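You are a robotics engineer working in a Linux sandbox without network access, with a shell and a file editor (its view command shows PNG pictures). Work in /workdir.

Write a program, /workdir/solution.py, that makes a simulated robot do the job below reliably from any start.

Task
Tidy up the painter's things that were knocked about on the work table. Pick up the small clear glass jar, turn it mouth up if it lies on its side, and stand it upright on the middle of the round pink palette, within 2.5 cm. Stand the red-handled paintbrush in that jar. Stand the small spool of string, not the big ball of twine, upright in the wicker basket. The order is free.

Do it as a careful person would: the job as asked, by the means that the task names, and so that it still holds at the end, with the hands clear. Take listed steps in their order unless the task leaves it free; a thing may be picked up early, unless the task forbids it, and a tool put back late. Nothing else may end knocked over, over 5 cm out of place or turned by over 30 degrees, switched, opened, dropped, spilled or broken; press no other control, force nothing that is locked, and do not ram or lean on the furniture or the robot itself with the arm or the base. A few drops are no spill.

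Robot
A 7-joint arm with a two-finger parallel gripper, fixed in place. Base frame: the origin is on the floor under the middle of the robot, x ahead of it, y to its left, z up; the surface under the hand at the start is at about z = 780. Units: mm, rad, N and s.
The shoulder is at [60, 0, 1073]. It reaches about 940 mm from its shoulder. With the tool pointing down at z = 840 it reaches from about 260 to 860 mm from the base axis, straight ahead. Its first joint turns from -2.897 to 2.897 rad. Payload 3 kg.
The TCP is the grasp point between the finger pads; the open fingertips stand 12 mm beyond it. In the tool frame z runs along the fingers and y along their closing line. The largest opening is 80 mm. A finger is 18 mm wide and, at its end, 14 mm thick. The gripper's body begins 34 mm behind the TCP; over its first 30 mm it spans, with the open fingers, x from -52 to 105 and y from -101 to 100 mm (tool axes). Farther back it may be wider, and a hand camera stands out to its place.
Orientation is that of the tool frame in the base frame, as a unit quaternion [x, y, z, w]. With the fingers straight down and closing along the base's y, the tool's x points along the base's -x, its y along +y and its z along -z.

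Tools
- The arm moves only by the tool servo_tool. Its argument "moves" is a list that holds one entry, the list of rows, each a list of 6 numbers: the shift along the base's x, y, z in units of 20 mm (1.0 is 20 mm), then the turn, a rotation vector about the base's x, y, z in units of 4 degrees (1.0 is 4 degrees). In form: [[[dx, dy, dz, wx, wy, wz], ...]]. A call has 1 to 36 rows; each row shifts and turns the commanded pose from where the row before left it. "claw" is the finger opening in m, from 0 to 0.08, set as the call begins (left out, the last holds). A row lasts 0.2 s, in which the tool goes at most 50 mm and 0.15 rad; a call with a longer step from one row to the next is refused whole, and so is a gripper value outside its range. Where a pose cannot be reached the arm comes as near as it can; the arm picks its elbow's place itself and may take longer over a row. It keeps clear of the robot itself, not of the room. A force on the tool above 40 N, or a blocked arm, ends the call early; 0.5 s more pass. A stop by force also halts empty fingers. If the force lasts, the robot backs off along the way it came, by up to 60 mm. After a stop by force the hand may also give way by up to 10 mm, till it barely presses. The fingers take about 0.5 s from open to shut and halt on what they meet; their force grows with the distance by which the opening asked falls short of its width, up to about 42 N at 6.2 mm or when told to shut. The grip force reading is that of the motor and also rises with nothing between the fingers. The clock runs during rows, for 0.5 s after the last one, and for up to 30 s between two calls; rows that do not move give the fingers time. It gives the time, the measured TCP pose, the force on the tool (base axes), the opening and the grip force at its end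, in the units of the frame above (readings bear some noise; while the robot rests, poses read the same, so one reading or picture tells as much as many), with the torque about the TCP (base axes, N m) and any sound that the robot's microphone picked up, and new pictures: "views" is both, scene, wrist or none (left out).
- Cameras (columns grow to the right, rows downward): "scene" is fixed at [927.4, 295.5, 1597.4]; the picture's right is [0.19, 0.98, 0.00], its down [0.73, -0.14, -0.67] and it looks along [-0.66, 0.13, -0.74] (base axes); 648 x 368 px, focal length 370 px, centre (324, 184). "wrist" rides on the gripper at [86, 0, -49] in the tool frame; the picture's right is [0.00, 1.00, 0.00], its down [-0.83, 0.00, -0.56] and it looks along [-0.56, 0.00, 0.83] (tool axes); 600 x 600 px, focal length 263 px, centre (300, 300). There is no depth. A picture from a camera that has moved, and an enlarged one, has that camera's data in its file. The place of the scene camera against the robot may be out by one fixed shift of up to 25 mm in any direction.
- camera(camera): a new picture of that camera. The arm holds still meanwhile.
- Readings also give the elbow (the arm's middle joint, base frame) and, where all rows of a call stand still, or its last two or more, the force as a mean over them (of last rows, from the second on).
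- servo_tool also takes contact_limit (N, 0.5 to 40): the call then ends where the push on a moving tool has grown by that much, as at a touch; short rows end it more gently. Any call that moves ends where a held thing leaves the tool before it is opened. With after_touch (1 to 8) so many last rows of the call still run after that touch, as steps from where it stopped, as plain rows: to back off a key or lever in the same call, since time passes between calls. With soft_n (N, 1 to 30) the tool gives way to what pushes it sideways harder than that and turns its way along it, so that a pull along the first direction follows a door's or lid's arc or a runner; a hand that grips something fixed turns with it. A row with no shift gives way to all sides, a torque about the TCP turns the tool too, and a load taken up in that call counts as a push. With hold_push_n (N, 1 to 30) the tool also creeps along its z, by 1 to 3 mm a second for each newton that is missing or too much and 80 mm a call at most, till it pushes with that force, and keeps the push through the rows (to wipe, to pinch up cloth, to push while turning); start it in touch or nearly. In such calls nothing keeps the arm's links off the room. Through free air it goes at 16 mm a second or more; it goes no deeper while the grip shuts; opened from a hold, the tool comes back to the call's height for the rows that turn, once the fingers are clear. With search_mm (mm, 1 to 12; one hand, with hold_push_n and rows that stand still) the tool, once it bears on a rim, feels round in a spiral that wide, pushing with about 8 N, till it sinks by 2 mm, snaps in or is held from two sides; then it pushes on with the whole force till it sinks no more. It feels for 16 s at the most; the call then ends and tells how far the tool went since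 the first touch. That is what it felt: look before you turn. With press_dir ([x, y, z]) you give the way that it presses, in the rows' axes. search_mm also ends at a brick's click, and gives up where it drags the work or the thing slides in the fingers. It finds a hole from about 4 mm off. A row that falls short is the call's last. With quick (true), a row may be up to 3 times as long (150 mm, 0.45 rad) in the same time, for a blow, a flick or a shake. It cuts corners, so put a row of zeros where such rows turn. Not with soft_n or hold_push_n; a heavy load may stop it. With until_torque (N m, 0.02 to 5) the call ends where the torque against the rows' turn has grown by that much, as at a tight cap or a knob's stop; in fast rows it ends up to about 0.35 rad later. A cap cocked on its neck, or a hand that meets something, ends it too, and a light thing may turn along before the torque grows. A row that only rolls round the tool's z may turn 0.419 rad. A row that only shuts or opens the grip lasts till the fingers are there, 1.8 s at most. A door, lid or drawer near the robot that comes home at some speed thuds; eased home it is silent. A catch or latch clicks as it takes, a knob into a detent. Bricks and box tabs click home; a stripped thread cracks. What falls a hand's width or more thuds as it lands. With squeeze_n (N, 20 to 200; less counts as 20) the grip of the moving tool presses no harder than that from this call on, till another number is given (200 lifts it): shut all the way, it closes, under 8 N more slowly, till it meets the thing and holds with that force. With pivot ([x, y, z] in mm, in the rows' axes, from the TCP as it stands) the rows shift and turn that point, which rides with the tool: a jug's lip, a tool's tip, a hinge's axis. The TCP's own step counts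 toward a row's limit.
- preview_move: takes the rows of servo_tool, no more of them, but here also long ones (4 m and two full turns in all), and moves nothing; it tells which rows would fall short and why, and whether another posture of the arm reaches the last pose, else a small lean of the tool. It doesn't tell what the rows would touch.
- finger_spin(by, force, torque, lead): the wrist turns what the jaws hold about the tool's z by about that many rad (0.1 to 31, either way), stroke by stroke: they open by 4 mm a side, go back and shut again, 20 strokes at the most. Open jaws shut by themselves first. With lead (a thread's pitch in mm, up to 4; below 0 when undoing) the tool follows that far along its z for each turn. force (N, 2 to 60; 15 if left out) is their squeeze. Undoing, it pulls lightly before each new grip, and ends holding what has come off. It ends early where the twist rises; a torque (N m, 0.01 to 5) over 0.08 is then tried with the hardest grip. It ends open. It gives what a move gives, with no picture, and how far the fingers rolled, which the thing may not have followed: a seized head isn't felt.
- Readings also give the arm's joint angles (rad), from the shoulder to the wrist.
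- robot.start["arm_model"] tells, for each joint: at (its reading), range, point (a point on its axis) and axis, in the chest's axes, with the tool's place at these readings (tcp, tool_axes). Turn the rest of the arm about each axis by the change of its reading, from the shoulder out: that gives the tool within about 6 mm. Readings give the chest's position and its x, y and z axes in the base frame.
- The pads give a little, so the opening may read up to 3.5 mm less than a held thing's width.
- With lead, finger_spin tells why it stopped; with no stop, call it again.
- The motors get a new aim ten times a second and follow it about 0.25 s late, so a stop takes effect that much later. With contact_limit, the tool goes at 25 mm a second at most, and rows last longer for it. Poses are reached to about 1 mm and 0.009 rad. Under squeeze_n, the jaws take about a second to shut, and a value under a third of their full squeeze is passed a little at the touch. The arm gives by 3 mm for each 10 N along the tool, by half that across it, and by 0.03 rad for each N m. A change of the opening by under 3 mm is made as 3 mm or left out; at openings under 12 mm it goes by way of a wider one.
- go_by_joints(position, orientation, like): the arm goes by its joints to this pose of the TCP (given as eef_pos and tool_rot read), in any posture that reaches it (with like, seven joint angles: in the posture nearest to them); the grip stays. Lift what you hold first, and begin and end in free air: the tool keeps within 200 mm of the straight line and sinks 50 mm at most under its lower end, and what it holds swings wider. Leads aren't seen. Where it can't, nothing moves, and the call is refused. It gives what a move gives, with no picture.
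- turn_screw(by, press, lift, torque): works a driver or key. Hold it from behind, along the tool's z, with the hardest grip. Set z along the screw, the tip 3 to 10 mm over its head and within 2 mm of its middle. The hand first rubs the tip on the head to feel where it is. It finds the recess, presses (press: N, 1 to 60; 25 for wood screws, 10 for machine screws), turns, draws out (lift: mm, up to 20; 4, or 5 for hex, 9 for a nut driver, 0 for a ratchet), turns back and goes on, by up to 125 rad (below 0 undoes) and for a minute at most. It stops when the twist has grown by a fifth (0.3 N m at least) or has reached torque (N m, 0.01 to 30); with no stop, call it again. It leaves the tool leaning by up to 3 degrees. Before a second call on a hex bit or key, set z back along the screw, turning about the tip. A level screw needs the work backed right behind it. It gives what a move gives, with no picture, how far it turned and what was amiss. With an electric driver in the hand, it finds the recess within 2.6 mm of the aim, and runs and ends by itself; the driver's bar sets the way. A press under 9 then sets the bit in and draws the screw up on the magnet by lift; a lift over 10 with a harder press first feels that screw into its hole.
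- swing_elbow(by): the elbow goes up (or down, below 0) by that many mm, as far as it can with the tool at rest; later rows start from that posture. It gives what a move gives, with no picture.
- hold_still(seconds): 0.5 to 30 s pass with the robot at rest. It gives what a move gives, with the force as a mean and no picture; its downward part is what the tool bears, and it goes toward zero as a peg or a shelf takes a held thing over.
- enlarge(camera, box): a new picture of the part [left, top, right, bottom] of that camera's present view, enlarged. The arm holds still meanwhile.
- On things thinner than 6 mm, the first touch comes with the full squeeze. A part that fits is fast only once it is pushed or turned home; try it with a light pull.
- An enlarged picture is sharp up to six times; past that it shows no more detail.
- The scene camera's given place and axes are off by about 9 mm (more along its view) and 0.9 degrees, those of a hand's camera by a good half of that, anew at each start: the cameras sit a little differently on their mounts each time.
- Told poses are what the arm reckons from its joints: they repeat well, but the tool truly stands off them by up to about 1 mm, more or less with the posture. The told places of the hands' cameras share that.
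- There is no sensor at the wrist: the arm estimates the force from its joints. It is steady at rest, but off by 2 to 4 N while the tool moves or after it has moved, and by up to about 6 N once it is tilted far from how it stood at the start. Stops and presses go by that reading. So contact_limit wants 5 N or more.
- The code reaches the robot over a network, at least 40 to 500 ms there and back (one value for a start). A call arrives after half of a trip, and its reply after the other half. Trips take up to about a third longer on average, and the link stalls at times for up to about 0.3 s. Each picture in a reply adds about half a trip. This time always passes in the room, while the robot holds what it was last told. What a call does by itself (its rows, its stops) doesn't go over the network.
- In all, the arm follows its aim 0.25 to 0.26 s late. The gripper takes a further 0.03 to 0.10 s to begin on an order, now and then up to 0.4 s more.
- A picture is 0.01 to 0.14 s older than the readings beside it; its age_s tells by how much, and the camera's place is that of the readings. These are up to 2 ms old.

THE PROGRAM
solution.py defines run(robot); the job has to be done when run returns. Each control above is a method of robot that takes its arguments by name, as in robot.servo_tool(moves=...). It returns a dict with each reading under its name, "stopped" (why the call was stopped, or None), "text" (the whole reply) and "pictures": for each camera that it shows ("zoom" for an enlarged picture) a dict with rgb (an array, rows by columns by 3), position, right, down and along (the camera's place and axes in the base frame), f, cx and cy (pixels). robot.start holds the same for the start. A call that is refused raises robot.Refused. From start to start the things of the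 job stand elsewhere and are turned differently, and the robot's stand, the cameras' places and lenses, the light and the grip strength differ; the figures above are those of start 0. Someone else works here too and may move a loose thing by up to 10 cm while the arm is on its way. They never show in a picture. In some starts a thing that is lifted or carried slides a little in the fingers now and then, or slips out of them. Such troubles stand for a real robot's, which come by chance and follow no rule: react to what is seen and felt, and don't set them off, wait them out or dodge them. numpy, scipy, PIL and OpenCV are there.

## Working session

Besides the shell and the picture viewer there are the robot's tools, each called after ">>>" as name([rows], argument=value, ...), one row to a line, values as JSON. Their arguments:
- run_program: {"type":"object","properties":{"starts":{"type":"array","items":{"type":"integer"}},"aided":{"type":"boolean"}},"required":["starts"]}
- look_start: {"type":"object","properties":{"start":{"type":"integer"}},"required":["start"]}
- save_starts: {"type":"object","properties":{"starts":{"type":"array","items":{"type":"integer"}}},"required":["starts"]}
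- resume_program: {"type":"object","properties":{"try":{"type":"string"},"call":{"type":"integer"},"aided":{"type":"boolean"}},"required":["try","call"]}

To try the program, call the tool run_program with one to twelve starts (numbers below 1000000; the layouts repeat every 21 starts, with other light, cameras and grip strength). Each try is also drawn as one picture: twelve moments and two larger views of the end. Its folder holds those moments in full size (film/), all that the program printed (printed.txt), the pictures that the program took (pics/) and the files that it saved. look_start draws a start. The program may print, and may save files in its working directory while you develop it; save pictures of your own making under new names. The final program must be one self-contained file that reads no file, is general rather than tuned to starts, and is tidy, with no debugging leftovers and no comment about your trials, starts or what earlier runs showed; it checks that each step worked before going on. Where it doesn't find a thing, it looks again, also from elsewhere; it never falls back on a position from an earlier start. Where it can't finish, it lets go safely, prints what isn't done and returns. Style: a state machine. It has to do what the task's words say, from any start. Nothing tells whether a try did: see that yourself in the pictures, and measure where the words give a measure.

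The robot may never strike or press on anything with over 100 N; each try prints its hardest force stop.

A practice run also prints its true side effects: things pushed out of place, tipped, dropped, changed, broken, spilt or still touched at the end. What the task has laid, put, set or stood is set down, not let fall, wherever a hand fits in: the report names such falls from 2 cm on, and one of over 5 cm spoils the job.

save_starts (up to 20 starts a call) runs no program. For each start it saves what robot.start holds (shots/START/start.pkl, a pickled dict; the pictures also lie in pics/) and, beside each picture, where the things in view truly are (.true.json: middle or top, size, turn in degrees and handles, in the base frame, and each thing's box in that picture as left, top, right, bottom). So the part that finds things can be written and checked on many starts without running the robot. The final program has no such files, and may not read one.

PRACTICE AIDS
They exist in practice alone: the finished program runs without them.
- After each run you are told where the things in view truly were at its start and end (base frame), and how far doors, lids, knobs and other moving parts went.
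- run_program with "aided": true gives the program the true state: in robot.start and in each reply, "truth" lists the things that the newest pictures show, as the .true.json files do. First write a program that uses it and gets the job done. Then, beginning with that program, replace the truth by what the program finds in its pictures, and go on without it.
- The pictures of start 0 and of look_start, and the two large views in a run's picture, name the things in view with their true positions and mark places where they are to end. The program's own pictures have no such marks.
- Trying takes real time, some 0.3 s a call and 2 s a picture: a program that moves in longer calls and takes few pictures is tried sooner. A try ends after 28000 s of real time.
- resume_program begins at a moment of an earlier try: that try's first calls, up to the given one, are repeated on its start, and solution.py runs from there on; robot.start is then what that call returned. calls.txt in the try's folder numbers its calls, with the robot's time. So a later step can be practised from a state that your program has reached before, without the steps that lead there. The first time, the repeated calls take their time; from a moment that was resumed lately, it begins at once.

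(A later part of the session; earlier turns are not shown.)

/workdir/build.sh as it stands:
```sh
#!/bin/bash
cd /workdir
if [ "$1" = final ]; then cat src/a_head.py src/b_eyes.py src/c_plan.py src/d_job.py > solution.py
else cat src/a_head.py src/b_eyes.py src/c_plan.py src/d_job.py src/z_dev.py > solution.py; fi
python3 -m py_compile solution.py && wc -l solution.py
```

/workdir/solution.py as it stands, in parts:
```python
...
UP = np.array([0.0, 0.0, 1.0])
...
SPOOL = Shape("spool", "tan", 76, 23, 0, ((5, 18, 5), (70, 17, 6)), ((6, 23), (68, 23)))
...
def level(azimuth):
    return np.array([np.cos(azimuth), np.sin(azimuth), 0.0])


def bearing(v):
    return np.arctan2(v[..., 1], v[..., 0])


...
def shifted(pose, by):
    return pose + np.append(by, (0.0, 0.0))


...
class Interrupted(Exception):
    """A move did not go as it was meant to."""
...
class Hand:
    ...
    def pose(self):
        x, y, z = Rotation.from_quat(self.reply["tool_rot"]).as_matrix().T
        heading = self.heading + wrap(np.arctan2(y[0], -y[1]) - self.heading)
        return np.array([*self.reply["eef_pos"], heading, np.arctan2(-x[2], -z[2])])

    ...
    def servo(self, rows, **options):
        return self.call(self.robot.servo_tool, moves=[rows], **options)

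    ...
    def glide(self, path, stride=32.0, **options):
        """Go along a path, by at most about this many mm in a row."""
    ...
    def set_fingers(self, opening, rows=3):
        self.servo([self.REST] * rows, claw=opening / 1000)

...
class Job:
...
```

```bash
cd /workdir && cut -c1-190 runs/032_start80/dev.txt | grep -v -E "(search|refit) (basket|jar|brush|palette)"
```

```text
SURVEY #0 t=86.2 
   JOINTS go_by_joints [ 0.94  0.15 -0.06  1.51  0.01  1.48 -0.01] [442.5, 470.9, 1210.1] None
   search spool 0.88 seen 7.0 [439. 566. 803.] [0.66 0.75 0.01] err [ 2.44 -2.99 0.44] tilt90
CHOOSE #17 t=113.3 
INSPECT #17 t=113.3 spool
   refit spool 0.70 seen 1.6 [438. 567. 803.] [ 0.64  0.77 -0.  ] err [ 1.24 -1.74 0.17] tilt90
   search spool 0.70 seen 1.6 [438. 567. 803.] [0.64 0.77 0.  ] err [ 1.22 -1.75 0.08] tilt90
PREPARE #25 t=134.0 spool
   no plan
   plan cost 30.8 spool home=False g=[432. 572. 812.][320. -43.] s=[158. 487. 815.][423.   0.] hold=[ 0.1 38.  11.9]
APPROACH #26 t=134.0 spool
   refit spool 0.90 seen 1.0 [439. 567. 803.] [ 0.66  0.76 -0.  ] err [ 1.66 -2.5  0.17] tilt90
GRASP #28 t=146.5 spool
   #30 t=150.0 z=837.8 w=79.9 ff=0.1 F=[-0.5, 1.2, 1.3] q=[ 1.1   0.88  0.14  1.38 -0.85  1.31 -0.83] 
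   hold sc 0.90 d=0 [-0. 38. 47.] -143.1 w=79.9 at [413. 587. 838.] err [ 1.66 -2.49 0.1 ] tilt90 mine90
   #32 t=152.6 z=812.5 w=79.9 ff=0.1 F=[-2.9, 1.8, -1.2] q=[ 1.07  0.91  0.13  1.4  -0.87  1.26 -0.83] 
   #33 t=154.4 z=812.5 w=75.7 ff=28.2 F=[-1.9, 1.6, -1.5] q=[ 1.07  0.91  0.13  1.4  -0.87  1.26 -0.82] 
   hold NONE err [-1.22 1.52 1.24] tilt90
CARRY #35 t=155.9 spool
   carry top 142
   hold sc 0.68 d=2 [ 0. 40. 12.] 137.0 w=75.7 at [158. 487. 835.] err [ 1.85 -2.82 3. ] tilt90 mine90
SET_DOWN #37 t=162.7 spool
   #38 t=164.2 z=829.3 w=75.7 ff=27.7 F=[0.3, 1.2, 0.4] q=[ 0.53  0.44  0.77  2.37 -0.62  0.53 -2.43] 
   #39 t=167.1 z=818.5 w=75.7 ff=27.6 F=[-1.2, 1.0, 1.5] q=[ 0.56  0.47  0.74  2.36 -0.66  0.52 -2.4 ] stopped in row 11: the force on the tool changed by as much as was asked; the commanded
RELEASE #39 t=167.1 spool
   #40 t=168.7 z=818.5 w=80.0 ff=0.0 F=[-1.4, 1.2, 1.0] q=[ 0.56  0.47  0.74  2.36 -0.66  0.52 -2.4 ] 
   JOINTS go_by_joints [ 1.32 -0.28  0.04  2.17  0.01  1.34 -0.01] [150.1, 442.1, 1139.6] None
SURVEY #43 t=179.9 spool
   search spool 0.84 seen 3.5 [161. 488. 803.] [-0.88  0.47 -0.  ] err [ 2.7 -1.64 0.14] tilt90
   refit spool 0.84 seen 3.5 [161. 488. 803.] [-0.88  0.47 -0.  ] err [ 2.71 -1.64 0.15] tilt90
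CHOOSE #51 t=190.4 spool
INSPECT #51 t=190.4 spool
   refit spool 0.85 seen 1.9 [161. 489. 803.] [-0.89  0.46 -0.  ] err [ 2.65 -1.37 0.01] tilt90
   search spool 0.85 seen 1.9 [161. 489. 803.] [-0.89  0.46 -0.  ] err [ 2.66 -1.38 0. ] tilt90
PREPARE #59 t=213.8 spool
   no plan
   plan cost 7.2 spool home=False g=[145. 497. 803.][332. -45.] s=[161. 489. 835.][363.  45.] hold=[39. -0. 39.]
APPROACH #60 t=213.8 spool
   refit spool 0.89 seen 1.0 [161. 488. 803.] [-0.88  0.47 -0.  ] err [ 3.22 -1.53 0.01] tilt90
GRASP #62 t=222.9 spool
   #64 t=226.5 z=828.6 w=80.0 ff=0.0 F=[-2.3, 2.1, 1.0] q=[ 1.93  0.55 -0.29  2.04 -0.57  1.1  -0.62] 
   hold sc 0.88 d=3 [38.  0. 78.] 44.8 w=80.0 at [123. 508. 829.] err [ 4.25 -2.1 -2.44] tilt90 mine90
   #66 t=229.2 z=802.8 w=80.0 ff=0.1 F=[-0.2, 0.9, 0.3] q=[ 1.89  0.58 -0.3   2.07 -0.59  1.02 -0.6 ] 
   #67 t=231.2 z=802.4 w=44.9 ff=28.2 F=[0.1, 0.3, 1.5] q=[ 1.89  0.59 -0.3   2.07 -0.59  1.02 -0.6 ] 
   hold sc 0.86 d=3 [37.  0. 42.] 45.0 w=44.9 at [147. 496. 823.] err [ 3.2 -1.37 -3.22] tilt90 mine90
CARRY #69 t=232.6 spool
   plan cost 2.7 spool home=False g=[146. 496. 803.][332. -45.] s=[164. 489. 836.][363.  45.] hold=[37.2  0.2 41.6]
   carry top 95
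   hold NONE err [-2.01 -0.66 -3.15] tilt0
SET_DOWN #72 t=239.0 spool
   #73 t=240.4 z=849.4 w=44.9 ff=28.4 F=[-2.0, 1.3, 2.0] q=[ 1.07  0.44  0.08  2.12  0.73  1.13 -2.54] 
   #74 t=243.8 z=833.0 w=44.9 ff=27.4 F=[-2.0, 1.8, 3.3] q=[ 1.09  0.48  0.06  2.12  0.76  1.1  -2.59] stopped in row 14: the force on the tool changed by as much as was asked; the commanded
RELEASE #74 t=243.8 spool
   #75 t=245.6 z=833.0 w=79.9 ff=0.1 F=[-2.2, 1.7, 3.1] q=[ 1.09  0.48  0.06  2.12  0.76  1.1  -2.59] 
SURVEY #77 t=252.8 spool
   search spool 0.92 seen 3.4 [166. 488. 818.] [0. 0. 1.] err [ 2.22 -0.75 0. ] tilt0
   refit spool 0.92 seen 3.4 [166. 488. 818.] [0. 0. 1.] err [ 2.22 -0.75 0. ] tilt0
CHOOSE #85 t=263.3 spool
INSPECT #85 t=263.3 spool
   refit spool 0.97 seen 2.0 [166. 488. 818.] [0. 0. 1.] err [ 2.09 -1.23 0. ] tilt0
   search spool 0.97 seen 2.0 [166. 488. 818.] [0. 0. 1.] err [ 2.09 -1.24 0. ] tilt0
PREPARE #93 t=285.9 spool
   plan cost 5.3 spool home=True g=[166. 488. 836.][392. -10.] s=[616. 599. 842.][391. -10.] hold=[-9.7  0.  55.1]
APPROACH #94 t=285.9 spool
   refit spool 0.91 seen 1.0 [166. 489. 818.] [0. 0. 1.] err [ 1.71 -0.42 0. ] tilt0
GRASP #96 t=298.6 spool
   #98 t=302.1 z=871.3 w=79.9 ff=0.0 F=[-2.0, 0.4, 1.4] q=[ 1.06  0.18  0.29  2.47 -0.45  0.41 -1.95] 
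   hold sc 0.90 d=0 [-9.  0. 92.] -9.6 w=79.9 at [160. 485. 871.] err [ 1.85 -0.37 -0.47] tilt0 mine0
   #100 t=304.6 z=835.4 w=79.9 ff=0.0 F=[-1.6, 1.2, 1.3] q=[ 1.16  0.29  0.16  2.44 -0.56  0.34 -1.85] 
   #101 t=306.6 z=835.4 w=45.1 ff=27.9 F=[-1.6, 1.4, 1.7] q=[ 1.16  0.29  0.16  2.44 -0.56  0.33 -1.85] 
   hold sc 0.91 d=1 [-11.  -0.  55.] -10.0 w=45.1 at [166. 489. 856.] err [ 1.03 -0.74 -0.7 ] tilt0 mine0
CARRY #103 t=308.1 spool
   carry top 186
   hold sc 0.96 d=1 [-10.   0.  56.] -10.0 w=45.1 at [615. 598. 963.] err [ 1.51 -0.53 -0.56] tilt1 mine0
SET_DOWN #105 t=313.6 spool
   #107 t=318.6 z=855.9 w=45.1 ff=27.6 F=[-1.8, -0.3, 0.7] q=[ 0.72  1.09  0.2   0.97 -0.27  0.94 -2.75] 
   #108 t=322.0 z=841.4 w=45.1 ff=27.7 F=[-3.1, 0.4, 1.5] q=[ 0.72  1.11  0.2   0.96 -0.28  0.92 -2.74] stopped in row 14: the force on the tool changed by as much as was asked; the commande
RELEASE #108 t=322.0 spool
   #109 t=323.8 z=841.4 w=80.0 ff=0.2 F=[-2.6, 0.7, 1.3] q=[ 0.72  1.11  0.2   0.96 -0.28  0.92 -2.74] 
SURVEY #111 t=332.3 spool
   search spool 1.27 seen 2.5 [616. 598. 824.] [0. 0. 1.] err [ 2.77 -2.16 0. ] tilt0
   refit spool 1.27 seen 2.5 [616. 598. 824.] [0. 0. 1.] err [ 2.91 -1.93 0. ] tilt0
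CHOOSE #119 t=343.1 spool
FINISH #119 t=343.1 spool
```

View /workdir/runs/032_start80/film.png

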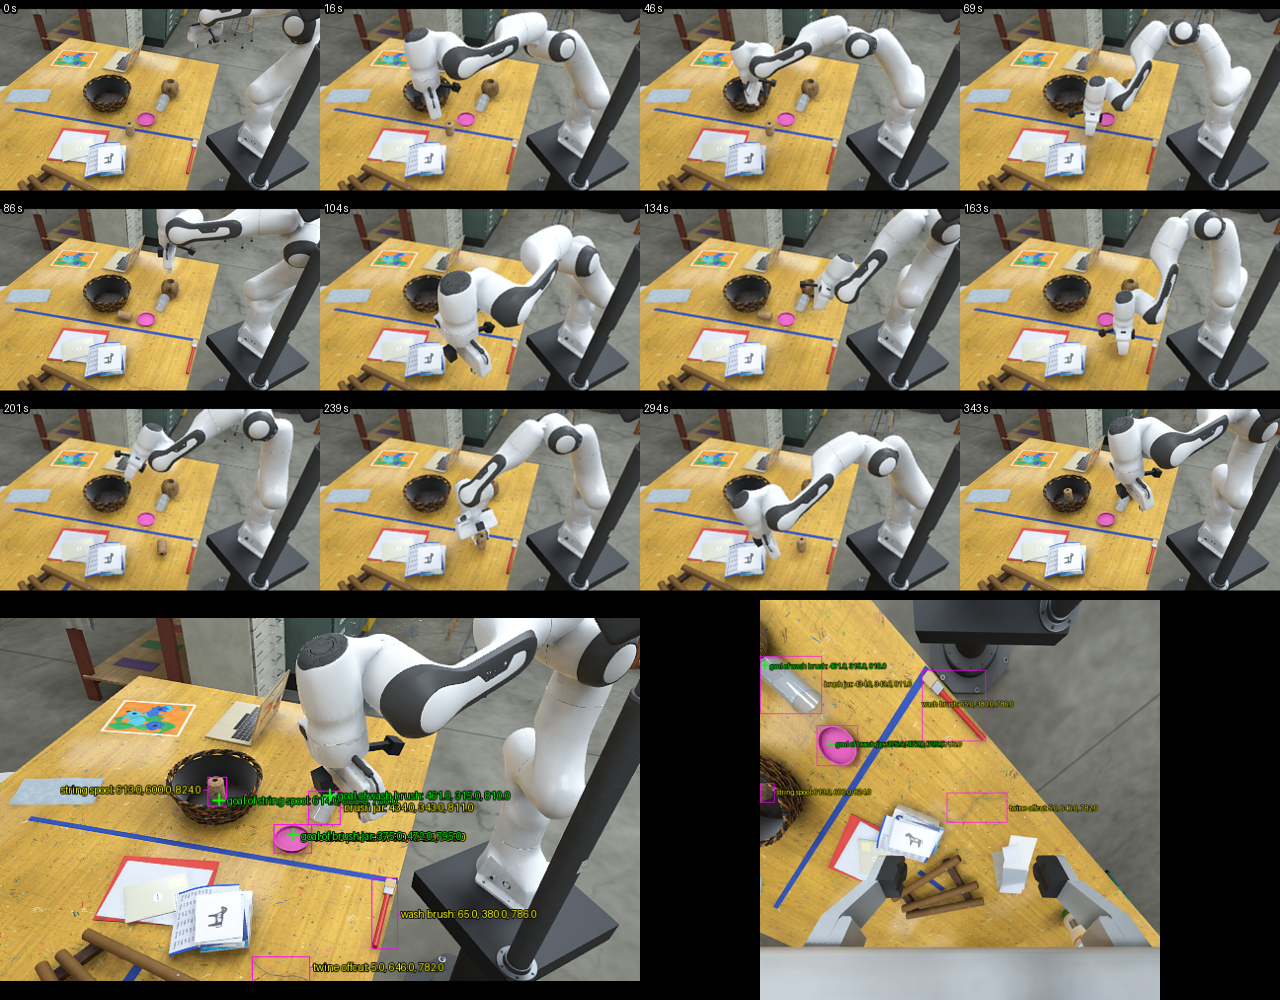

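```bash
cd /workdir && ./build.sh && cat > dev/hook_drop3.py <<'E'

# ---- dev experiment: drop the spool over the basket, anywhere and tilted; spool only
_rng = np.random.default_rng(); _drops = [1]
_set_down, _is_due = Job.set_down, Job.is_due
def _dropping(j):
    if j.shape is SPOOL and j.plan.home and _drops[0] > 0:
        _drops[0] -= 1
        out = bearing(j.hand.pose[:3] - j.arm.shoulder); a = out + np.pi + _rng.uniform(-1.3, 1.3)
        j.hand.glide(shifted(j.hand.pose, 45 * UP + _rng.uniform(30, 70) * level(a)), 10)
        w = level(out - np.pi / 2 + _rng.uniform(-1.5, 1.5)) * -_rng.uniform(35, 66) / 4 / 9
        j.hand.servo([[0, 0, 0, *w]] * 9)
        j.hand.set_fingers(80, 4)
        j.hand.servo([[-.2 * np.cos(out), -.2 * np.sin(out), 0.3, *-w]] * 9)
        raise Interrupted('dropped on purpose')
    return _set_down(j)
Job.set_down = _dropping
Job.is_due = lambda j, s: s is SPOOL and _is_due(j, s)
E
cat dev/hook_drop3.py >> solution.py
```

```text
1874 solution.py
```

>>> run_program(starts=[1,2,3,4,7,8], aided=true)

```text
start 1: the program ran to its end; ended at 292 s after 124 calls; force stops 0; side effects: twine spool was dropped, not set down; picture: runs/033_start1/film.png
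truly, at the start (base frame, mm): brush jar middle [434.0, 343.0, 811.0], turned -140.0 degrees; round palette middle [260.0, 446.0, 786.0], turned -103.0 degrees; string spool middle [361.0, 560.0, 818.0], turned -178.0 degrees; wicker basket top [657.0, 633.0, 786.0], turned 75.0 degrees; wash brush middle [291.0, 197.0, 786.0], turned -44.0 degrees; wash brush jar top [461.0, 315.0, 810.0], turned -140.0 degrees
truly, at the end (base frame, mm): brush jar middle [434.0, 343.0, 811.0], turned -140.0 degrees; round palette middle [260.0, 446.0, 786.0], turned -103.0 degrees; string spool middle [585.0, 645.0, 824.0], turned 166.0 degrees; wash brush middle [291.0, 197.0, 786.0], turned -44.0 degrees; wash brush jar top [461.0, 315.0, 810.0], turned -140.0 degrees; twine offcut middle [5.0, 646.0, 782.0]
truly, parts that move: stickered laptop lid turns from 0 (shut) to 135 (open) degrees: 107 at the start, 107 to 107 on the way, 107 at the end
set_down was interrupted: dropped on purpose
Not done: the jar does not stand on the middle of the palette; the brush does not stand in the jar

start 2: the program ran to its end; ended at 728 s after 323 calls; force stops 0; side effects: twine spool was dropped, not set down; picture: runs/033_start2/film.png
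truly, at the start (base frame, mm): brush jar middle [469.0, 378.0, 811.0], turned -140.0 degrees; round palette middle [378.0, 320.0, 786.0], turned -65.0 degrees; string spool middle [168.0, 355.0, 818.0], turned -47.0 degrees; wicker basket top [629.0, 631.0, 786.0], turned -35.0 degrees; wash brush middle [127.0, 482.0, 786.0], turned 56.0 degrees; wash brush jar top [496.0, 350.0, 810.0], turned -140.0 degrees; twine offcut middle [40.0, 681.0, 782.0]; card set middle [221.0, 768.0, 825.0], turned 157.0 degrees; card set middle [228.0, 769.0, 828.0], turned 162.0 degrees; card set middle [219.0, 764.0, 822.0], turned 165.0 degrees; card set middle [214.0, 762.0, 819.0], turned 153.0 degrees; card set middle [209.0, 764.0, 816.0], turned 161.0 degrees
truly, at the end (base frame, mm): brush jar middle [469.0, 378.0, 811.0], turned -140.0 degrees; round palette middle [378.0, 320.0, 786.0], turned -65.0 degrees; string spool middle [626.0, 631.0, 824.0], turned -98.0 degrees; wicker basket top [625.0, 629.0, 786.0], turned -31.0 degrees; wash brush middle [127.0, 482.0, 786.0], turned 56.0 degrees; wash brush jar top [496.0, 350.0, 810.0], turned -140.0 degrees; twine ball middle [549.0, 285.0, 829.0], turned 135.0 degrees
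truly, parts that move: stickered laptop lid turns from 0 (shut) to 135 (open) degrees: 107 at the start, 107 to 107 on the way, 107 at the end
set_down was interrupted: dropped on purpose
carry was interrupted: stopped in row 10: the held thing left the tool; the commanded pose is now the measured one
Not done: the jar does not stand on the middle of the palette; the brush does not stand in the jar

start 3: the program ran to its end; ended at 181 s after 84 calls; force stops 0; side effects: twine spool was dropped, not set down; picture: runs/033_start3/film.png
truly, at the start (base frame, mm): brush jar middle [549.0, -64.0, 811.0], turned 175.0 degrees; round palette middle [491.0, 259.0, 786.0], turned 179.0 degrees; string spool middle [329.0, 474.0, 818.0], turned -59.0 degrees; wicker basket top [911.0, -13.0, 786.0], turned 101.0 degrees; wash brush middle [380.0, -7.0, 786.0], turned 175.0 degrees; wash brush jar top [548.0, -103.0, 810.0], turned 175.0 degrees; twine ball middle [540.0, -186.0, 829.0], turned 90.0 degrees
truly, at the end (base frame, mm): brush jar middle [549.0, -64.0, 811.0], turned 175.0 degrees; round palette middle [491.0, 259.0, 786.0], turned 179.0 degrees; string spool middle [859.0, 17.0, 824.0], turned -68.0 degrees; wicker basket top [911.0, -13.0, 786.0], turned 101.0 degrees; wash brush middle [380.0, -7.0, 786.0], turned 175.0 degrees; wash brush jar top [548.0, -103.0, 810.0], turned 175.0 degrees
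truly, parts that move: stickered laptop lid turns from 0 (shut) to 135 (open) degrees: 107 at the start, 107 to 107 on the way, 107 at the end
set_down was interrupted: dropped on purpose
Not done: the jar does not stand on the middle of the palette; the brush does not stand in the jar

start 4: the program ran to its end; ended at 372 s after 165 calls; force stops 0; side effects: twine spool was dropped, not set down; picture: runs/033_start4/film.png
truly, at the start (base frame, mm): brush jar middle [481.0, -14.0, 811.0], turned 4.0 degrees; round palette middle [517.0, 239.0, 786.0], turned -16.0 degrees; string spool middle [338.0, 304.0, 818.0], turned -31.0 degrees; wicker basket top [869.0, 56.0, 786.0], turned -20.0 degrees; wash brush middle [423.0, 66.0, 786.0], turned 26.0 degrees; wash brush jar top [481.0, -52.0, 810.0], turned 4.0 degrees; twine ball middle [490.0, -136.0, 829.0], turned 90.0 degrees
truly, at the end (base frame, mm): brush jar middle [481.0, -14.0, 811.0], turned 4.0 degrees; round palette middle [517.0, 239.0, 786.0], turned -16.0 degrees; string spool middle [869.0, 58.0, 824.0], turned 174.0 degrees; wicker basket top [869.0, 57.0, 786.0], turned -20.0 degrees; wash brush middle [423.0, 66.0, 786.0], turned 26.0 degrees; wash brush jar top [481.0, -52.0, 810.0], turned 4.0 degrees; twine offcut middle [410.0, 504.0, 782.0]
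truly, parts that move: stickered laptop lid turns from 0 (shut) to 135 (open) degrees: 107 at the start, 107 to 107 on the way, 107 at the end
set_down was interrupted: dropped on purpose
Not done: the jar does not stand on the middle of the palette; the brush does not stand in the jar

start 7: the program ran to its end; ended at 152 s after 78 calls; force stops 0; side effects: none; picture: runs/033_start7/film.png
truly, at the start (base frame, mm): brush jar middle [499.0, -14.0, 811.0], turned 175.0 degrees; round palette middle [602.0, 83.0, 786.0], turned -134.0 degrees; string spool middle [365.0, 336.0, 818.0], turned 11.0 degrees; wicker basket top [895.0, 5.0, 786.0], turned 96.0 degrees; wash brush middle [348.0, 209.0, 786.0], turned -148.0 degrees; wash brush jar top [498.0, -53.0, 810.0], turned 175.0 degrees; twine ball middle [490.0, -136.0, 829.0], turned 90.0 degrees
truly, at the end (base frame, mm): brush jar middle [499.0, -14.0, 811.0], turned 175.0 degrees; round palette middle [602.0, 83.0, 786.0], turned -134.0 degrees; string spool middle [860.0, 59.0, 824.0], turned 57.0 degrees; wicker basket top [895.0, 5.0, 786.0], turned 96.0 degrees; wash brush middle [348.0, 209.0, 786.0], turned -148.0 degrees; wash brush jar top [498.0, -53.0, 810.0], turned 175.0 degrees; card set middle [605.0, 433.0, 828.0], turned 117.0 degrees; card set middle [599.0, 437.0, 825.0], turned 112.0 degrees; card set middle [595.0, 436.0, 822.0], turned 120.0 degrees; card set middle [590.0, 438.0, 819.0], turned 108.0 degrees; card set middle [588.0, 443.0, 816.0], turned 116.0 degrees; paperback book middle [593.0, 415.0, 797.0], turned 110.0 degrees; twine offcut middle [410.0, 504.0, 782.0]
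truly, parts that move: stickered laptop lid turns from 0 (shut) to 135 (open) degrees: 107 at the start, 107 to 107 on the way, 107 at the end
set_down was interrupted: stopped in row 9: the held thing left the tool; the commanded pose is now the measured one
Not done: the jar does not stand on the middle of the palette; the brush does not stand in the jar

start 8: the program ran to its end; ended at 285 s after 129 calls; force stops 0; side effects: none; picture: runs/033_start8/film.png
truly, at the start (base frame, mm): brush jar middle [434.0, 414.0, 811.0], turned -140.0 degrees; round palette middle [356.0, 509.0, 786.0], turned 142.0 degrees; string spool middle [209.0, 386.0, 818.0], turned -177.0 degrees; wicker basket top [654.0, 607.0, 786.0], turned 115.0 degrees; wash brush middle [83.0, 510.0, 786.0], turned 121.0 degrees; wash brush jar top [461.0, 386.0, 810.0], turned -140.0 degrees; twine ball middle [514.0, 321.0, 829.0], turned 135.0 degrees
truly, at the end (base frame, mm): brush jar middle [434.0, 414.0, 811.0], turned -140.0 degrees; round palette middle [356.0, 509.0, 786.0], turned 142.0 degrees; string spool middle [645.0, 610.0, 824.0], turned -91.0 degrees; wicker basket top [654.0, 607.0, 786.0], turned 115.0 degrees; wash brush middle [83.0, 510.0, 786.0], turned 121.0 degrees; wash brush jar top [461.0, 386.0, 810.0], turned -140.0 degrees
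truly, parts that move: stickered laptop lid turns from 0 (shut) to 135 (open) degrees: 107 at the start, 107 to 107 on the way, 107 at the end
set_down was interrupted: stopped in row 1: the held thing left the tool; the commanded pose is now the measured one
Not done: the jar does not stand on the middle of the palette; the brush does not stand in the jar
```

```bash
cd /workdir && dev/sum.sh 033 | grep -v "search basket" | cut -c1-170
```

```text
===== 033_start1
PREP#24 plan cost 8.8 spool home=True g=[360. 560. 833.][406. -30.] s=[657. 634. 839.][391. -30.]
CARR#34 SHORT row 5 (row 5: the arm is stretched; short by 1.0 mm and 0.07 rad)
SURV#44 refit spool 0.02 seen 4.0 [364. 566. 818.] [0. 0. 1.] err [-224.03 -81.21 -6.] tilt0
PREP#60 no plan
PREP#60 no plan
PREP#60 push cost 0.4 [600.97 573.49 866. 7.1 0.] [502.18 468.72 866. 7.1 0.]
SURV#67 refit basket 0.11 seen 2.0 [644. 628. 830.] [0. 0. 1.] err [73.75 90.09] tiltNone
SURV#67 refit spool 0.06 seen 1.8 [576. 661. 818.] [0. 0. 1.] err [72.97 106.64 -6.] tilt0
PREP#83 plan cost 8.0 spool home=True g=[503. 554. 853.][351. 0.] s=[570. 537. 853.][346. -0.]
CLEA#105 push cost 5.5 [466.93 427.31 866. 3.97 0.3] [563.13 531.37 866. 3.97 0.3]
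SURV#116 refit basket 0.02 seen 2.6 [557. 538. 830.] [0. 0. 1.] err [-95.24 -91.53] tiltNone
SURV#116 refit spool 0.00 seen 2.3 [504. 556. 818.] [0. 0. 1.] err [-80.98 -89.13 -6.] tilt0 | tops 185
===== 033_start2
PREP#24 plan cost 7.9 spool home=True g=[168. 355. 841.][298. -23.] s=[630. 633. 847.][392. -23.]
APPR#25 refit spool 0.05 seen 1.0 [175. 363. 818.] [0. 0. 1.] err [-60.7 12.3 0.] tilt0
PREP#46 plan cost 7.8 spool home=True g=[236. 351. 836.][273. -17.] s=[630. 632. 842.][407. -17.]
ALIG#58 SHORT row 5 (row 5: the arm is stretched; short by 1.0 mm and 0.105 rad)
SURV#68 search spool 0.43 seen 4.0 [619. 606. 812.] [0.93 -0.36 0.09] err [6.78 9.21 3.19] tilt90
SURV#68 refit spool 0.00 seen 2.9 [236. 346. 818.] [0. 0. 1.] err [-375.68 -250.8 9.] tilt90
SURV#68 search spool 0.60 seen 6.0 [616. 602. 812.] [0.84 -0.54 0.09] err [4.46 4.5 3.28] tilt90
PREP#93 no plan
PREP#93 no plan
PREP#93 push cost 0.0 [573.34 572.39 866. 7.12 0.] [497.22 487.52 866. 7.12 0.]
SURV#100 refit basket 0.14 seen 2.9 [634. 639. 830.] [0. 0. 1.] err [74.32 77.45] tiltNone
SURV#100 refit spool -0.00 seen 4.0 [611. 597. 810.] [0.71 -0.7 0.02] err [64.48 67.8 0.86] tilt90
PREP#116 no plan
PREP#116 plan cost 48.3 spool home=False g=[569. 517. 825.][283. -26.] s=[575. 109. 818.][71. -29.]
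GRAS#119 hold NONE err [-6.43 -3.99 3.28] tilt90
CARR#126 hold NONE err [7.93 2.48 3.4] tilt94
CLEA#142 push cost 0.0 [460.86 447.98 866. 7.12 0.] [535.27 530.49 866. 7.12 0.]
SURV#153 refit basket 0.13 seen 3.0 [587. 585. 830.] [0. 0. 1.] err [-37.65 -44.08] tiltNone
PREP#170 no plan
PREP#170 plan cost 8.4 spool home=False g=[578. 71. 804.][284. 29.] s=[614. 86. 834.][234. -60.]
RELE#184 JOINTS go_by_joints [0.01 -0.28 0.13 2.17 0.04 1.35 -0.04] [503.9, 68.7, 1141.1] None
PREP#205 plan cost 7.2 spool home=True g=[613. 84. 832.][368. -23.] s=[625. 630. 838.][377. -23.]
GRAS#208 hold sc 0.78 d=20 [-29. 0. 66.] -23.0 w=44.1 at [613. 84. 852.] err [0.31 0.28 -0.3] tilt0 mine0
SURV#219 JOINTS go_by_joints [1.29 -0.05 0.11 1.78 0.01 1.61 -0.01] [143.3, 498.0, 1194.3] None
PREP#236 plan cost 7.4 spool home=True g=[613. 84. 836.][308. -17.] s=[627. 632. 842.][407. -17.]
GRAS#239 hold sc 0.87 d=19 [-24. 0. 71.] -17.0 w=44.1 at [612. 85. 856.] err [0.62 0.36 -0.11] tilt0 mine0
PREP#267 plan cost 7.1 spool home=True g=[611. 85. 836.][323. -17.] s=[626. 628. 842.][407. -17.]
CARR#277 #278 z=914.7 w=0.0 F=[0.2, -1.7, -0.3] stopped in row 10: the held thing left the tool; the commanded pose is now the measured one
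CARR#277 !! carry stopped in row 10: the held thing left the tool; the commanded pose is now the measured one
SURV#281 refit spool 0.00 seen 3.0 [613. 92. 818.] [0. 0. 1.] err [-42.78 -122.18 0.] tilt0
PREP#297 plan cost 7.2 spool home=True g=[656. 214. 841.][364. -17.] s=[626. 631. 847.][392. -17.] | tops 193 183 169 95 186 191
===== 033_start3
PREP#24 plan cost 6.7 spool home=True g=[328. 475. 841.][375. -17.] s=[904. -17. 847.][358. -17.]
SURV#46 refit spool -0.00 seen 2.9 [320. 489. 818.] [0. 0. 1.] err [-541.13 472.31 -6.] tilt0
PREP#62 plan cost 11.8 spool home=True g=[860. 17. 857.][330. -10.] s=[875. -11. 857.][328. -10.] | tops 190 189
===== 033_start4
PREP#24 plan cost 5.7 spool home=True g=[336. 304. 836.][287. -10.] s=[869. 59. 842.][348. -10.]
CARR#34 SHORT row 7 (row 7: the arm is stretched; short by 1.0 mm and 0.087 rad)
SURV#44 search spool 0.46 seen 2.8 [883. 63. 813.] [0.94 0.34 -0.1] err [28.75 -8.84 3.86] tilt90
SURV#44 refit spool 0.00 seen 2.7 [319. 297. 818.] [0. 0. 1.] err [-534.98 224.72 9.] tilt90
SURV#44 JOINTS go_by_joints [1.08 0.03 0.55 1.69 -0.02 1.58 0.01] [36.2, 536.9, 1198.5] None
PREP#70 no plan
PREP#70 plan cost 26.7 spool home=False g=[864. 65. 824.][304. -9.] s=[448. -341. 815.][230. -5.]
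SURV#88 search spool 0.58 seen 1.0 [458. -328. 804.] [-0.63 -0.78 -0.02] err [0.28 1.27 0.7] tilt90
SURV#88 refit spool 0.58 seen 1.0 [458. -328. 804.] [-0.63 -0.78 -0.02] err [0.28 1.25 0.67] tilt90
INSP#96 refit spool 0.52 seen 1.7 [458. -327. 803.] [-0.62 -0.78 0.] err [0.36 1.52 0.09] tilt90
INSP#96 search spool 0.49 seen 1.7 [457. -329. 806.] [-0.61 -0.79 0.07] err [-0.84 0.35 2.7] tilt90
PREP#104 no plan
PREP#104 plan cost 8.6 spool home=False g=[449. -340. 803.][232. 30.] s=[418. -327. 834.][63. -60.]
PREP#138 plan cost 5.7 spool home=True g=[419. -327. 836.][287. -10.] s=[869. 58. 842.][318. -10.]
SURV#156 JOINTS go_by_joints [-0.03 -0.05 -0.06 1.78 0. 1.61 -0.] [562.3, -42.9, 1194.2] None | tops 193 168 87 185
===== 033_start7
PREP#24 plan cost 6.6 spool home=True g=[364. 338. 841.][332. -17.] s=[898. 10. 847.][360. -17.]
CARR#34 #37 z=1009.9 w=0.0 F=[-1.1, -1.8, 0.4] stopped in row 9: the held thing left the tool; the commanded pose is now the measured one
SURV#40 refit spool 0.01 seen 2.0 [375. 350. 818.] [0. 0. 1.] err [-484.07 290.06 -6.] tilt0
PREP#56 plan cost 11.1 spool home=True g=[859. 62. 857.][304. -10.] s=[883. 9. 857.][360. -10.] | tops 198
===== 033_start8
PREP#24 plan cost 7.7 spool home=True g=[209. 387. 841.][339. -23.] s=[654. 609. 847.][390. -23.]
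APPR#25 refit spool 0.00 seen 1.0 [209. 387. 818.] [0. 0. 1.] err [-42.27 90.61 0.] tilt0
PREP#45 plan cost 8.1 spool home=True g=[250. 297. 841.][282. -23.] s=[654. 609. 847.][375. -23.]
GRAS#48 hold sc 0.90 d=15 [-30. 0. 70.] -23.0 w=43.9 at [250. 296. 861.] err [-0.12 0.5 -0.71] tilt0 mine0
PREP#75 plan cost 8.2 spool home=True g=[250. 296. 841.][282. -23.] s=[653. 609. 847.][375. -23.]
CARR#85 hold NONE err [24.8 2.49 113.34] tilt21
CARR#85 #88 z=968.8 w=0.0 F=[-1.4, 0.9, 0.4] stopped in row 1: the held thing left the tool; the commanded pose is now the measured one
SURV#91 refit spool -0.01 seen 3.0 [241. 286. 818.] [0. 0. 1.] err [-403.47 -323.53 -6.] tilt0
PREP#107 plan cost 11.3 spool home=True g=[644. 610. 857.][405. -17.] s=[645. 599. 857.][405. -17.] | tops 198
```

```bash
cd /workdir && ./build.sh && awk 'length>100' src/[abcd]*.py
```

```text
1874 solution.py
```

>>> run_program(starts=[82,83,84,85,86,87], aided=true)

```text
start 82: the program ran to its end; ended at 252 s after 119 calls; force stops 0; side effects: none; picture: runs/034_start82/film.png
truly, at the start (base frame, mm): brush jar middle [374.0, 405.0, 818.0], turned -169.0 degrees; round palette middle [319.0, 448.0, 786.0], turned -75.0 degrees; string spool middle [235.0, 626.0, 818.0], turned 35.0 degrees; wicker basket top [587.0, 675.0, 786.0], turned 56.0 degrees; wash brush middle [193.0, 426.0, 786.0], turned -51.0 degrees; wash brush jar top [400.0, 377.0, 810.0], turned -169.0 degrees; twine ball middle [475.0, 288.0, 829.0], turned 136.0 degrees
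truly, at the end (base frame, mm): brush jar middle [319.0, 447.0, 834.0], turned -118.0 degrees; round palette middle [318.0, 448.0, 786.0], turned -75.0 degrees; string spool middle [590.0, 678.0, 824.0], turned 27.0 degrees; wash brush middle [320.0, 447.0, 896.0], turned -117.0 degrees; wash brush jar top [319.0, 447.0, 796.0], turned -118.0 degrees
truly, parts that move: stickered laptop lid turns from 0 (shut) to 135 (open) degrees: 107 at the start, 107 to 107 on the way, 107 at the end
Done.

start 83: the program ran to its end; ended at 265 s after 121 calls; force stops 0; side effects: none; picture: runs/034_start83/film.png
truly, at the start (base frame, mm): brush jar middle [469.0, 378.0, 811.0], turned -140.0 degrees; round palette middle [309.0, 400.0, 786.0], turned 26.0 degrees; string spool middle [231.0, 489.0, 818.0], turned -15.0 degrees; wicker basket top [629.0, 645.0, 786.0], turned -99.0 degrees; wash brush middle [371.0, 209.0, 786.0], turned -26.0 degrees; wash brush jar top [496.0, 350.0, 810.0], turned -140.0 degrees; twine ball middle [549.0, 285.0, 829.0], turned 135.0 degrees
truly, at the end (base frame, mm): brush jar middle [308.0, 399.0, 834.0], turned 165.0 degrees; round palette middle [309.0, 400.0, 786.0], turned 26.0 degrees; wash brush middle [306.0, 397.0, 896.0], turned 172.0 degrees; wash brush jar top [308.0, 399.0, 796.0], turned 165.0 degrees
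truly, parts that move: stickered laptop lid turns from 0 (shut) to 135 (open) degrees: 107 at the start, 107 to 107 on the way, 107 at the end
Done.

start 84: the program ran to its end; ended at 335 s after 146 calls; force stops 0; side effects: none; picture: runs/034_start84/film.png
truly, at the start (base frame, mm): brush jar middle [398.0, 378.0, 811.0], turned -140.0 degrees; round palette middle [308.0, 499.0, 786.0], turned 6.0 degrees; string spool middle [227.0, 614.0, 818.0], turned 28.0 degrees; wicker basket top [594.0, 641.0, 786.0], turned -31.0 degrees; wash brush middle [137.0, 431.0, 786.0], turned -48.0 degrees; wash brush jar top [425.0, 350.0, 810.0], turned -140.0 degrees; twine offcut middle [-31.0, 681.0, 782.0]; card set middle [143.0, 762.0, 819.0], turned 153.0 degrees; card set middle [148.0, 764.0, 822.0], turned 165.0 degrees; card set middle [150.0, 768.0, 825.0], turned 157.0 degrees; card set middle [158.0, 769.0, 828.0], turned 162.0 degrees; card set middle [138.0, 764.0, 816.0], turned 161.0 degrees; paperback book middle [162.0, 747.0, 797.0], turned 155.0 degrees; class timetable middle [185.0, 795.0, 808.0], its own corners [[291.0, 828.0, 791.0], [134.0, 894.0, 789.0], [77.0, 760.0, 814.0], [234.0, 694.0, 814.0]], 100% lying open
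truly, at the end (base frame, mm): brush jar middle [308.0, 499.0, 834.0], turned -159.0 degrees; round palette middle [308.0, 499.0, 786.0], turned 7.0 degrees; string spool middle [594.0, 642.0, 824.0], turned 18.0 degrees; wicker basket top [594.0, 641.0, 786.0], turned -30.0 degrees; wash brush middle [307.0, 498.0, 896.0], turned 119.0 degrees; wash brush jar top [308.0, 499.0, 796.0], turned -159.0 degrees; twine ball middle [478.0, 285.0, 829.0], turned 135.0 degrees
truly, parts that move: stickered laptop lid turns from 0 (shut) to 135 (open) degrees: 107 at the start, 107 to 107 on the way, 107 at the end
grasp was interrupted: the thing is not before the fingers
Done.

start 85: the program ran to its end; ended at 267 s after 121 calls; force stops 0; side effects: none; picture: runs/034_start85/film.png
truly, at the start (base frame, mm): brush jar middle [434.0, 343.0, 811.0], turned -140.0 degrees; round palette middle [260.0, 446.0, 786.0], turned -103.0 degrees; string spool middle [361.0, 560.0, 818.0], turned -178.0 degrees; wicker basket top [657.0, 633.0, 786.0], turned 75.0 degrees; wash brush middle [291.0, 197.0, 786.0], turned -44.0 degrees; wash brush jar top [461.0, 315.0, 810.0], turned -140.0 degrees; card set middle [193.0, 734.0, 828.0], turned 162.0 degrees; card set middle [186.0, 732.0, 825.0], turned 157.0 degrees; card set middle [183.0, 729.0, 822.0], turned 165.0 degrees; card set middle [178.0, 727.0, 819.0], turned 153.0 degrees; card set middle [174.0, 729.0, 816.0], turned 161.0 degrees; paperback book middle [197.0, 712.0, 797.0], turned 155.0 degrees; class timetable middle [220.0, 760.0, 808.0], its own corners [[326.0, 793.0, 791.0], [169.0, 859.0, 789.0], [113.0, 725.0, 814.0], [269.0, 659.0, 814.0]], 100% lying open; twine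 offcut middle [5.0, 646.0, 782.0]
truly, at the end (base frame, mm): brush jar middle [260.0, 448.0, 834.0], turned 159.0 degrees; round palette middle [260.0, 446.0, 786.0], turned -103.0 degrees; string spool middle [661.0, 634.0, 824.0], turned 167.0 degrees; wicker basket top [657.0, 633.0, 786.0], turned 75.0 degrees; wash brush middle [259.0, 450.0, 896.0], turned 114.0 degrees; wash brush jar top [260.0, 448.0, 796.0], turned 159.0 degrees; twine offcut middle [5.0, 646.0, 782.0]
truly, parts that move: stickered laptop lid turns from 0 (shut) to 135 (open) degrees: 107 at the start, 107 to 107 on the way, 107 at the end
Done.

start 86: the program ran to its end; ended at 270 s after 121 calls; force stops 0; side effects: none; picture: runs/034_start86/film.png
truly, at the start (base frame, mm): brush jar middle [469.0, 378.0, 811.0], turned -140.0 degrees; round palette middle [378.0, 320.0, 786.0], turned -65.0 degrees; string spool middle [168.0, 355.0, 818.0], turned -47.0 degrees; wicker basket top [629.0, 631.0, 786.0], turned -35.0 degrees; wash brush middle [127.0, 482.0, 786.0], turned 56.0 degrees; wash brush jar top [496.0, 350.0, 810.0], turned -140.0 degrees; card set middle [228.0, 769.0, 828.0], turned 162.0 degrees; card set middle [221.0, 768.0, 825.0], turned 157.0 degrees; card set middle [219.0, 764.0, 822.0], turned 165.0 degrees; card set middle [214.0, 762.0, 819.0], turned 153.0 degrees
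truly, at the end (base frame, mm): brush jar middle [378.0, 321.0, 834.0], turned 153.0 degrees; round palette middle [378.0, 321.0, 786.0], turned -65.0 degrees; string spool middle [630.0, 633.0, 824.0], turned 17.0 degrees; wicker basket top [629.0, 631.0, 786.0], turned -35.0 degrees; wash brush middle [379.0, 321.0, 896.0], turned -71.0 degrees; wash brush jar top [378.0, 321.0, 796.0], turned 153.0 degrees
truly, parts that move: stickered laptop lid turns from 0 (shut) to 135 (open) degrees: 107 at the start, 107 to 107 on the way, 107 at the end
Done.

start 87: the program ran to its end; ended at 238 s after 119 calls; force stops 0; side effects: none; picture: runs/034_start87/film.png
truly, at the start (base frame, mm): brush jar middle [549.0, -64.0, 811.0], turned 175.0 degrees; round palette middle [491.0, 259.0, 786.0], turned 179.0 degrees; string spool middle [329.0, 474.0, 818.0], turned -59.0 degrees; wicker basket top [911.0, -13.0, 786.0], turned 101.0 degrees; wash brush middle [380.0, -7.0, 786.0], turned 175.0 degrees; wash brush jar top [548.0, -103.0, 810.0], turned 175.0 degrees; twine ball middle [540.0, -186.0, 829.0], turned 90.0 degrees
truly, at the end (base frame, mm): brush jar middle [490.0, 262.0, 834.0], turned 125.0 degrees; round palette middle [491.0, 259.0, 786.0], turned 179.0 degrees; string spool middle [912.0, -11.0, 824.0], turned -61.0 degrees; wicker basket top [911.0, -13.0, 786.0], turned 101.0 degrees; wash brush middle [491.0, 262.0, 896.0], turned 95.0 degrees; wash brush jar top [490.0, 262.0, 796.0], turned 125.0 degrees
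truly, parts that move: stickered laptop lid turns from 0 (shut) to 135 (open) degrees: 107 at the start, 107 to 107 on the way, 107 at the end
Done.
```

```bash
cd /workdir; dev/sum.sh 034 | grep -v "search basket" | cut -c1-170
```

```text
===== 034_start82
PREP#24 plan cost 7.6 spool home=True g=[234. 626. 841.][433. -23.] s=[589. 676. 847.][426. -23.]
PREP#58 plan cost 3.6 jar home=True g=[356. 422. 828.][314. -38.] s=[321. 449. 861.][404. 38.]
SURV#75 JOINTS go_by_joints [1.59 -0.05 0.08 1.77 0.01 1.62 0.] [7.8, 501.2, 1196.6] None
PREP#92 plan cost 14.7 brush home=True g=[200. 417. 794.][309. -0.] s=[312. 446. 906.][359. -90.] | tops 193 120 241 241
===== 034_start83
PREP#24 plan cost 7.7 spool home=True g=[230. 487. 841.][385. -23.] s=[629. 646. 847.][408. -23.]
PREP#58 plan cost 2.9 jar home=True g=[448. 397. 814.][314. -44.] s=[310. 397. 862.][328. 45.]
SURV#75 JOINTS go_by_joints [0.96 0.15 -0. 1.51 0. 1.49 0.] [409.4, 494.4, 1211.0] None
PREP#92 plan cost 6.0 brush home=True g=[383. 201. 796.][154. -22.] s=[314. 393. 910.][328. 68.] | tops 191 122 284 285
===== 034_start84
PREP#24 plan cost 6.6 spool home=True g=[227. 615. 841.][419. -17.] s=[594. 642. 847.][409. -17.]
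PREP#58 plan cost 3.3 jar home=True g=[378. 400. 815.][314. -36.] s=[311. 499. 864.][363. 53.]
SURV#75 JOINTS go_by_joints [1.4 -0.05 0.27 1.77 0.01 1.62 -0.01] [4.6, 501.8, 1195.0] None
PREP#92 plan cost 3.8 brush home=True g=[159. 408. 796.][133. -30.] s=[316. 495. 927.][333. 60.]
GRAS#95 hold NONE err [63.82 -33.78 1.2] tilt0
GRAS#95 !! grasp the thing is not before the fingers
SURV#101 refit brush 0.00 seen 3.5 [139. 430. 787.] [0.68 -0.74 0.01] err [63.92 -33.69 1.2] tilt0
PREP#117 plan cost 2.8 brush home=True g=[96. 442. 796.][133. -22.] s=[316. 498. 926.][363. 68.] | tops 193 127 300 300
===== 034_start85
PREP#24 plan cost 9.1 spool home=True g=[362. 561. 847.][406. -30.] s=[660. 634. 853.][391. -30.]
PREP#58 plan cost 2.8 jar home=True g=[415. 363. 814.][314. -44.] s=[263. 445. 862.][320. 45.]
PREP#91 plan cost 4.4 brush home=True g=[316. 175. 796.][136. -30.] s=[267. 441. 927.][306. 60.]
SURV#112 JOINTS go_by_joints [1.51 -0.05 0.23 1.77 0.01 1.62 -0.] [-33.1, 495.5, 1195.4] None | tops 199 160 262 262
===== 034_start86
PREP#24 plan cost 7.9 spool home=True g=[167. 355. 841.][313. -23.] s=[629. 632. 847.][377. -23.]
PREP#58 plan cost 5.6 jar home=True g=[449. 397. 814.][315. -51.] s=[380. 319. 861.][315. 38.]
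SURV#75 JOINTS go_by_joints [1.24 -0.04 0.18 1.77 0.01 1.62 -0.01] [136.5, 499.2, 1194.3] None
PREP#92 plan cost 0.7 brush home=True g=[142. 506. 795.][236. -15.] s=[381. 314. 924.][300. 75.]
SURV#113 refit brush 0.60 seen 4.0 [379. 321. 897.] [0. 0. 1.] err [0.03 0.23 0.87] tilt90 | tops 198 128 299 300
===== 034_start87
PREP#24 plan cost 7.2 spool home=True g=[328. 475. 841.][345. -23.] s=[912. -11. 847.][343. -23.]
PREP#58 plan cost 3.1 jar home=True g=[549. -34. 815.][270. -36.] s=[492. 257. 864.][286. 53.]
SURV#75 JOINTS go_by_joints [1.02 -0.04 0.15 1.77 0. 1.62 -0.01] [252.9, 466.4, 1195.9] None
PREP#92 plan cost 15.0 brush home=True g=[369. -5. 794.][175. -0.] s=[494. 257. 906.][122. -90.] | tops 190 249 241 242
```

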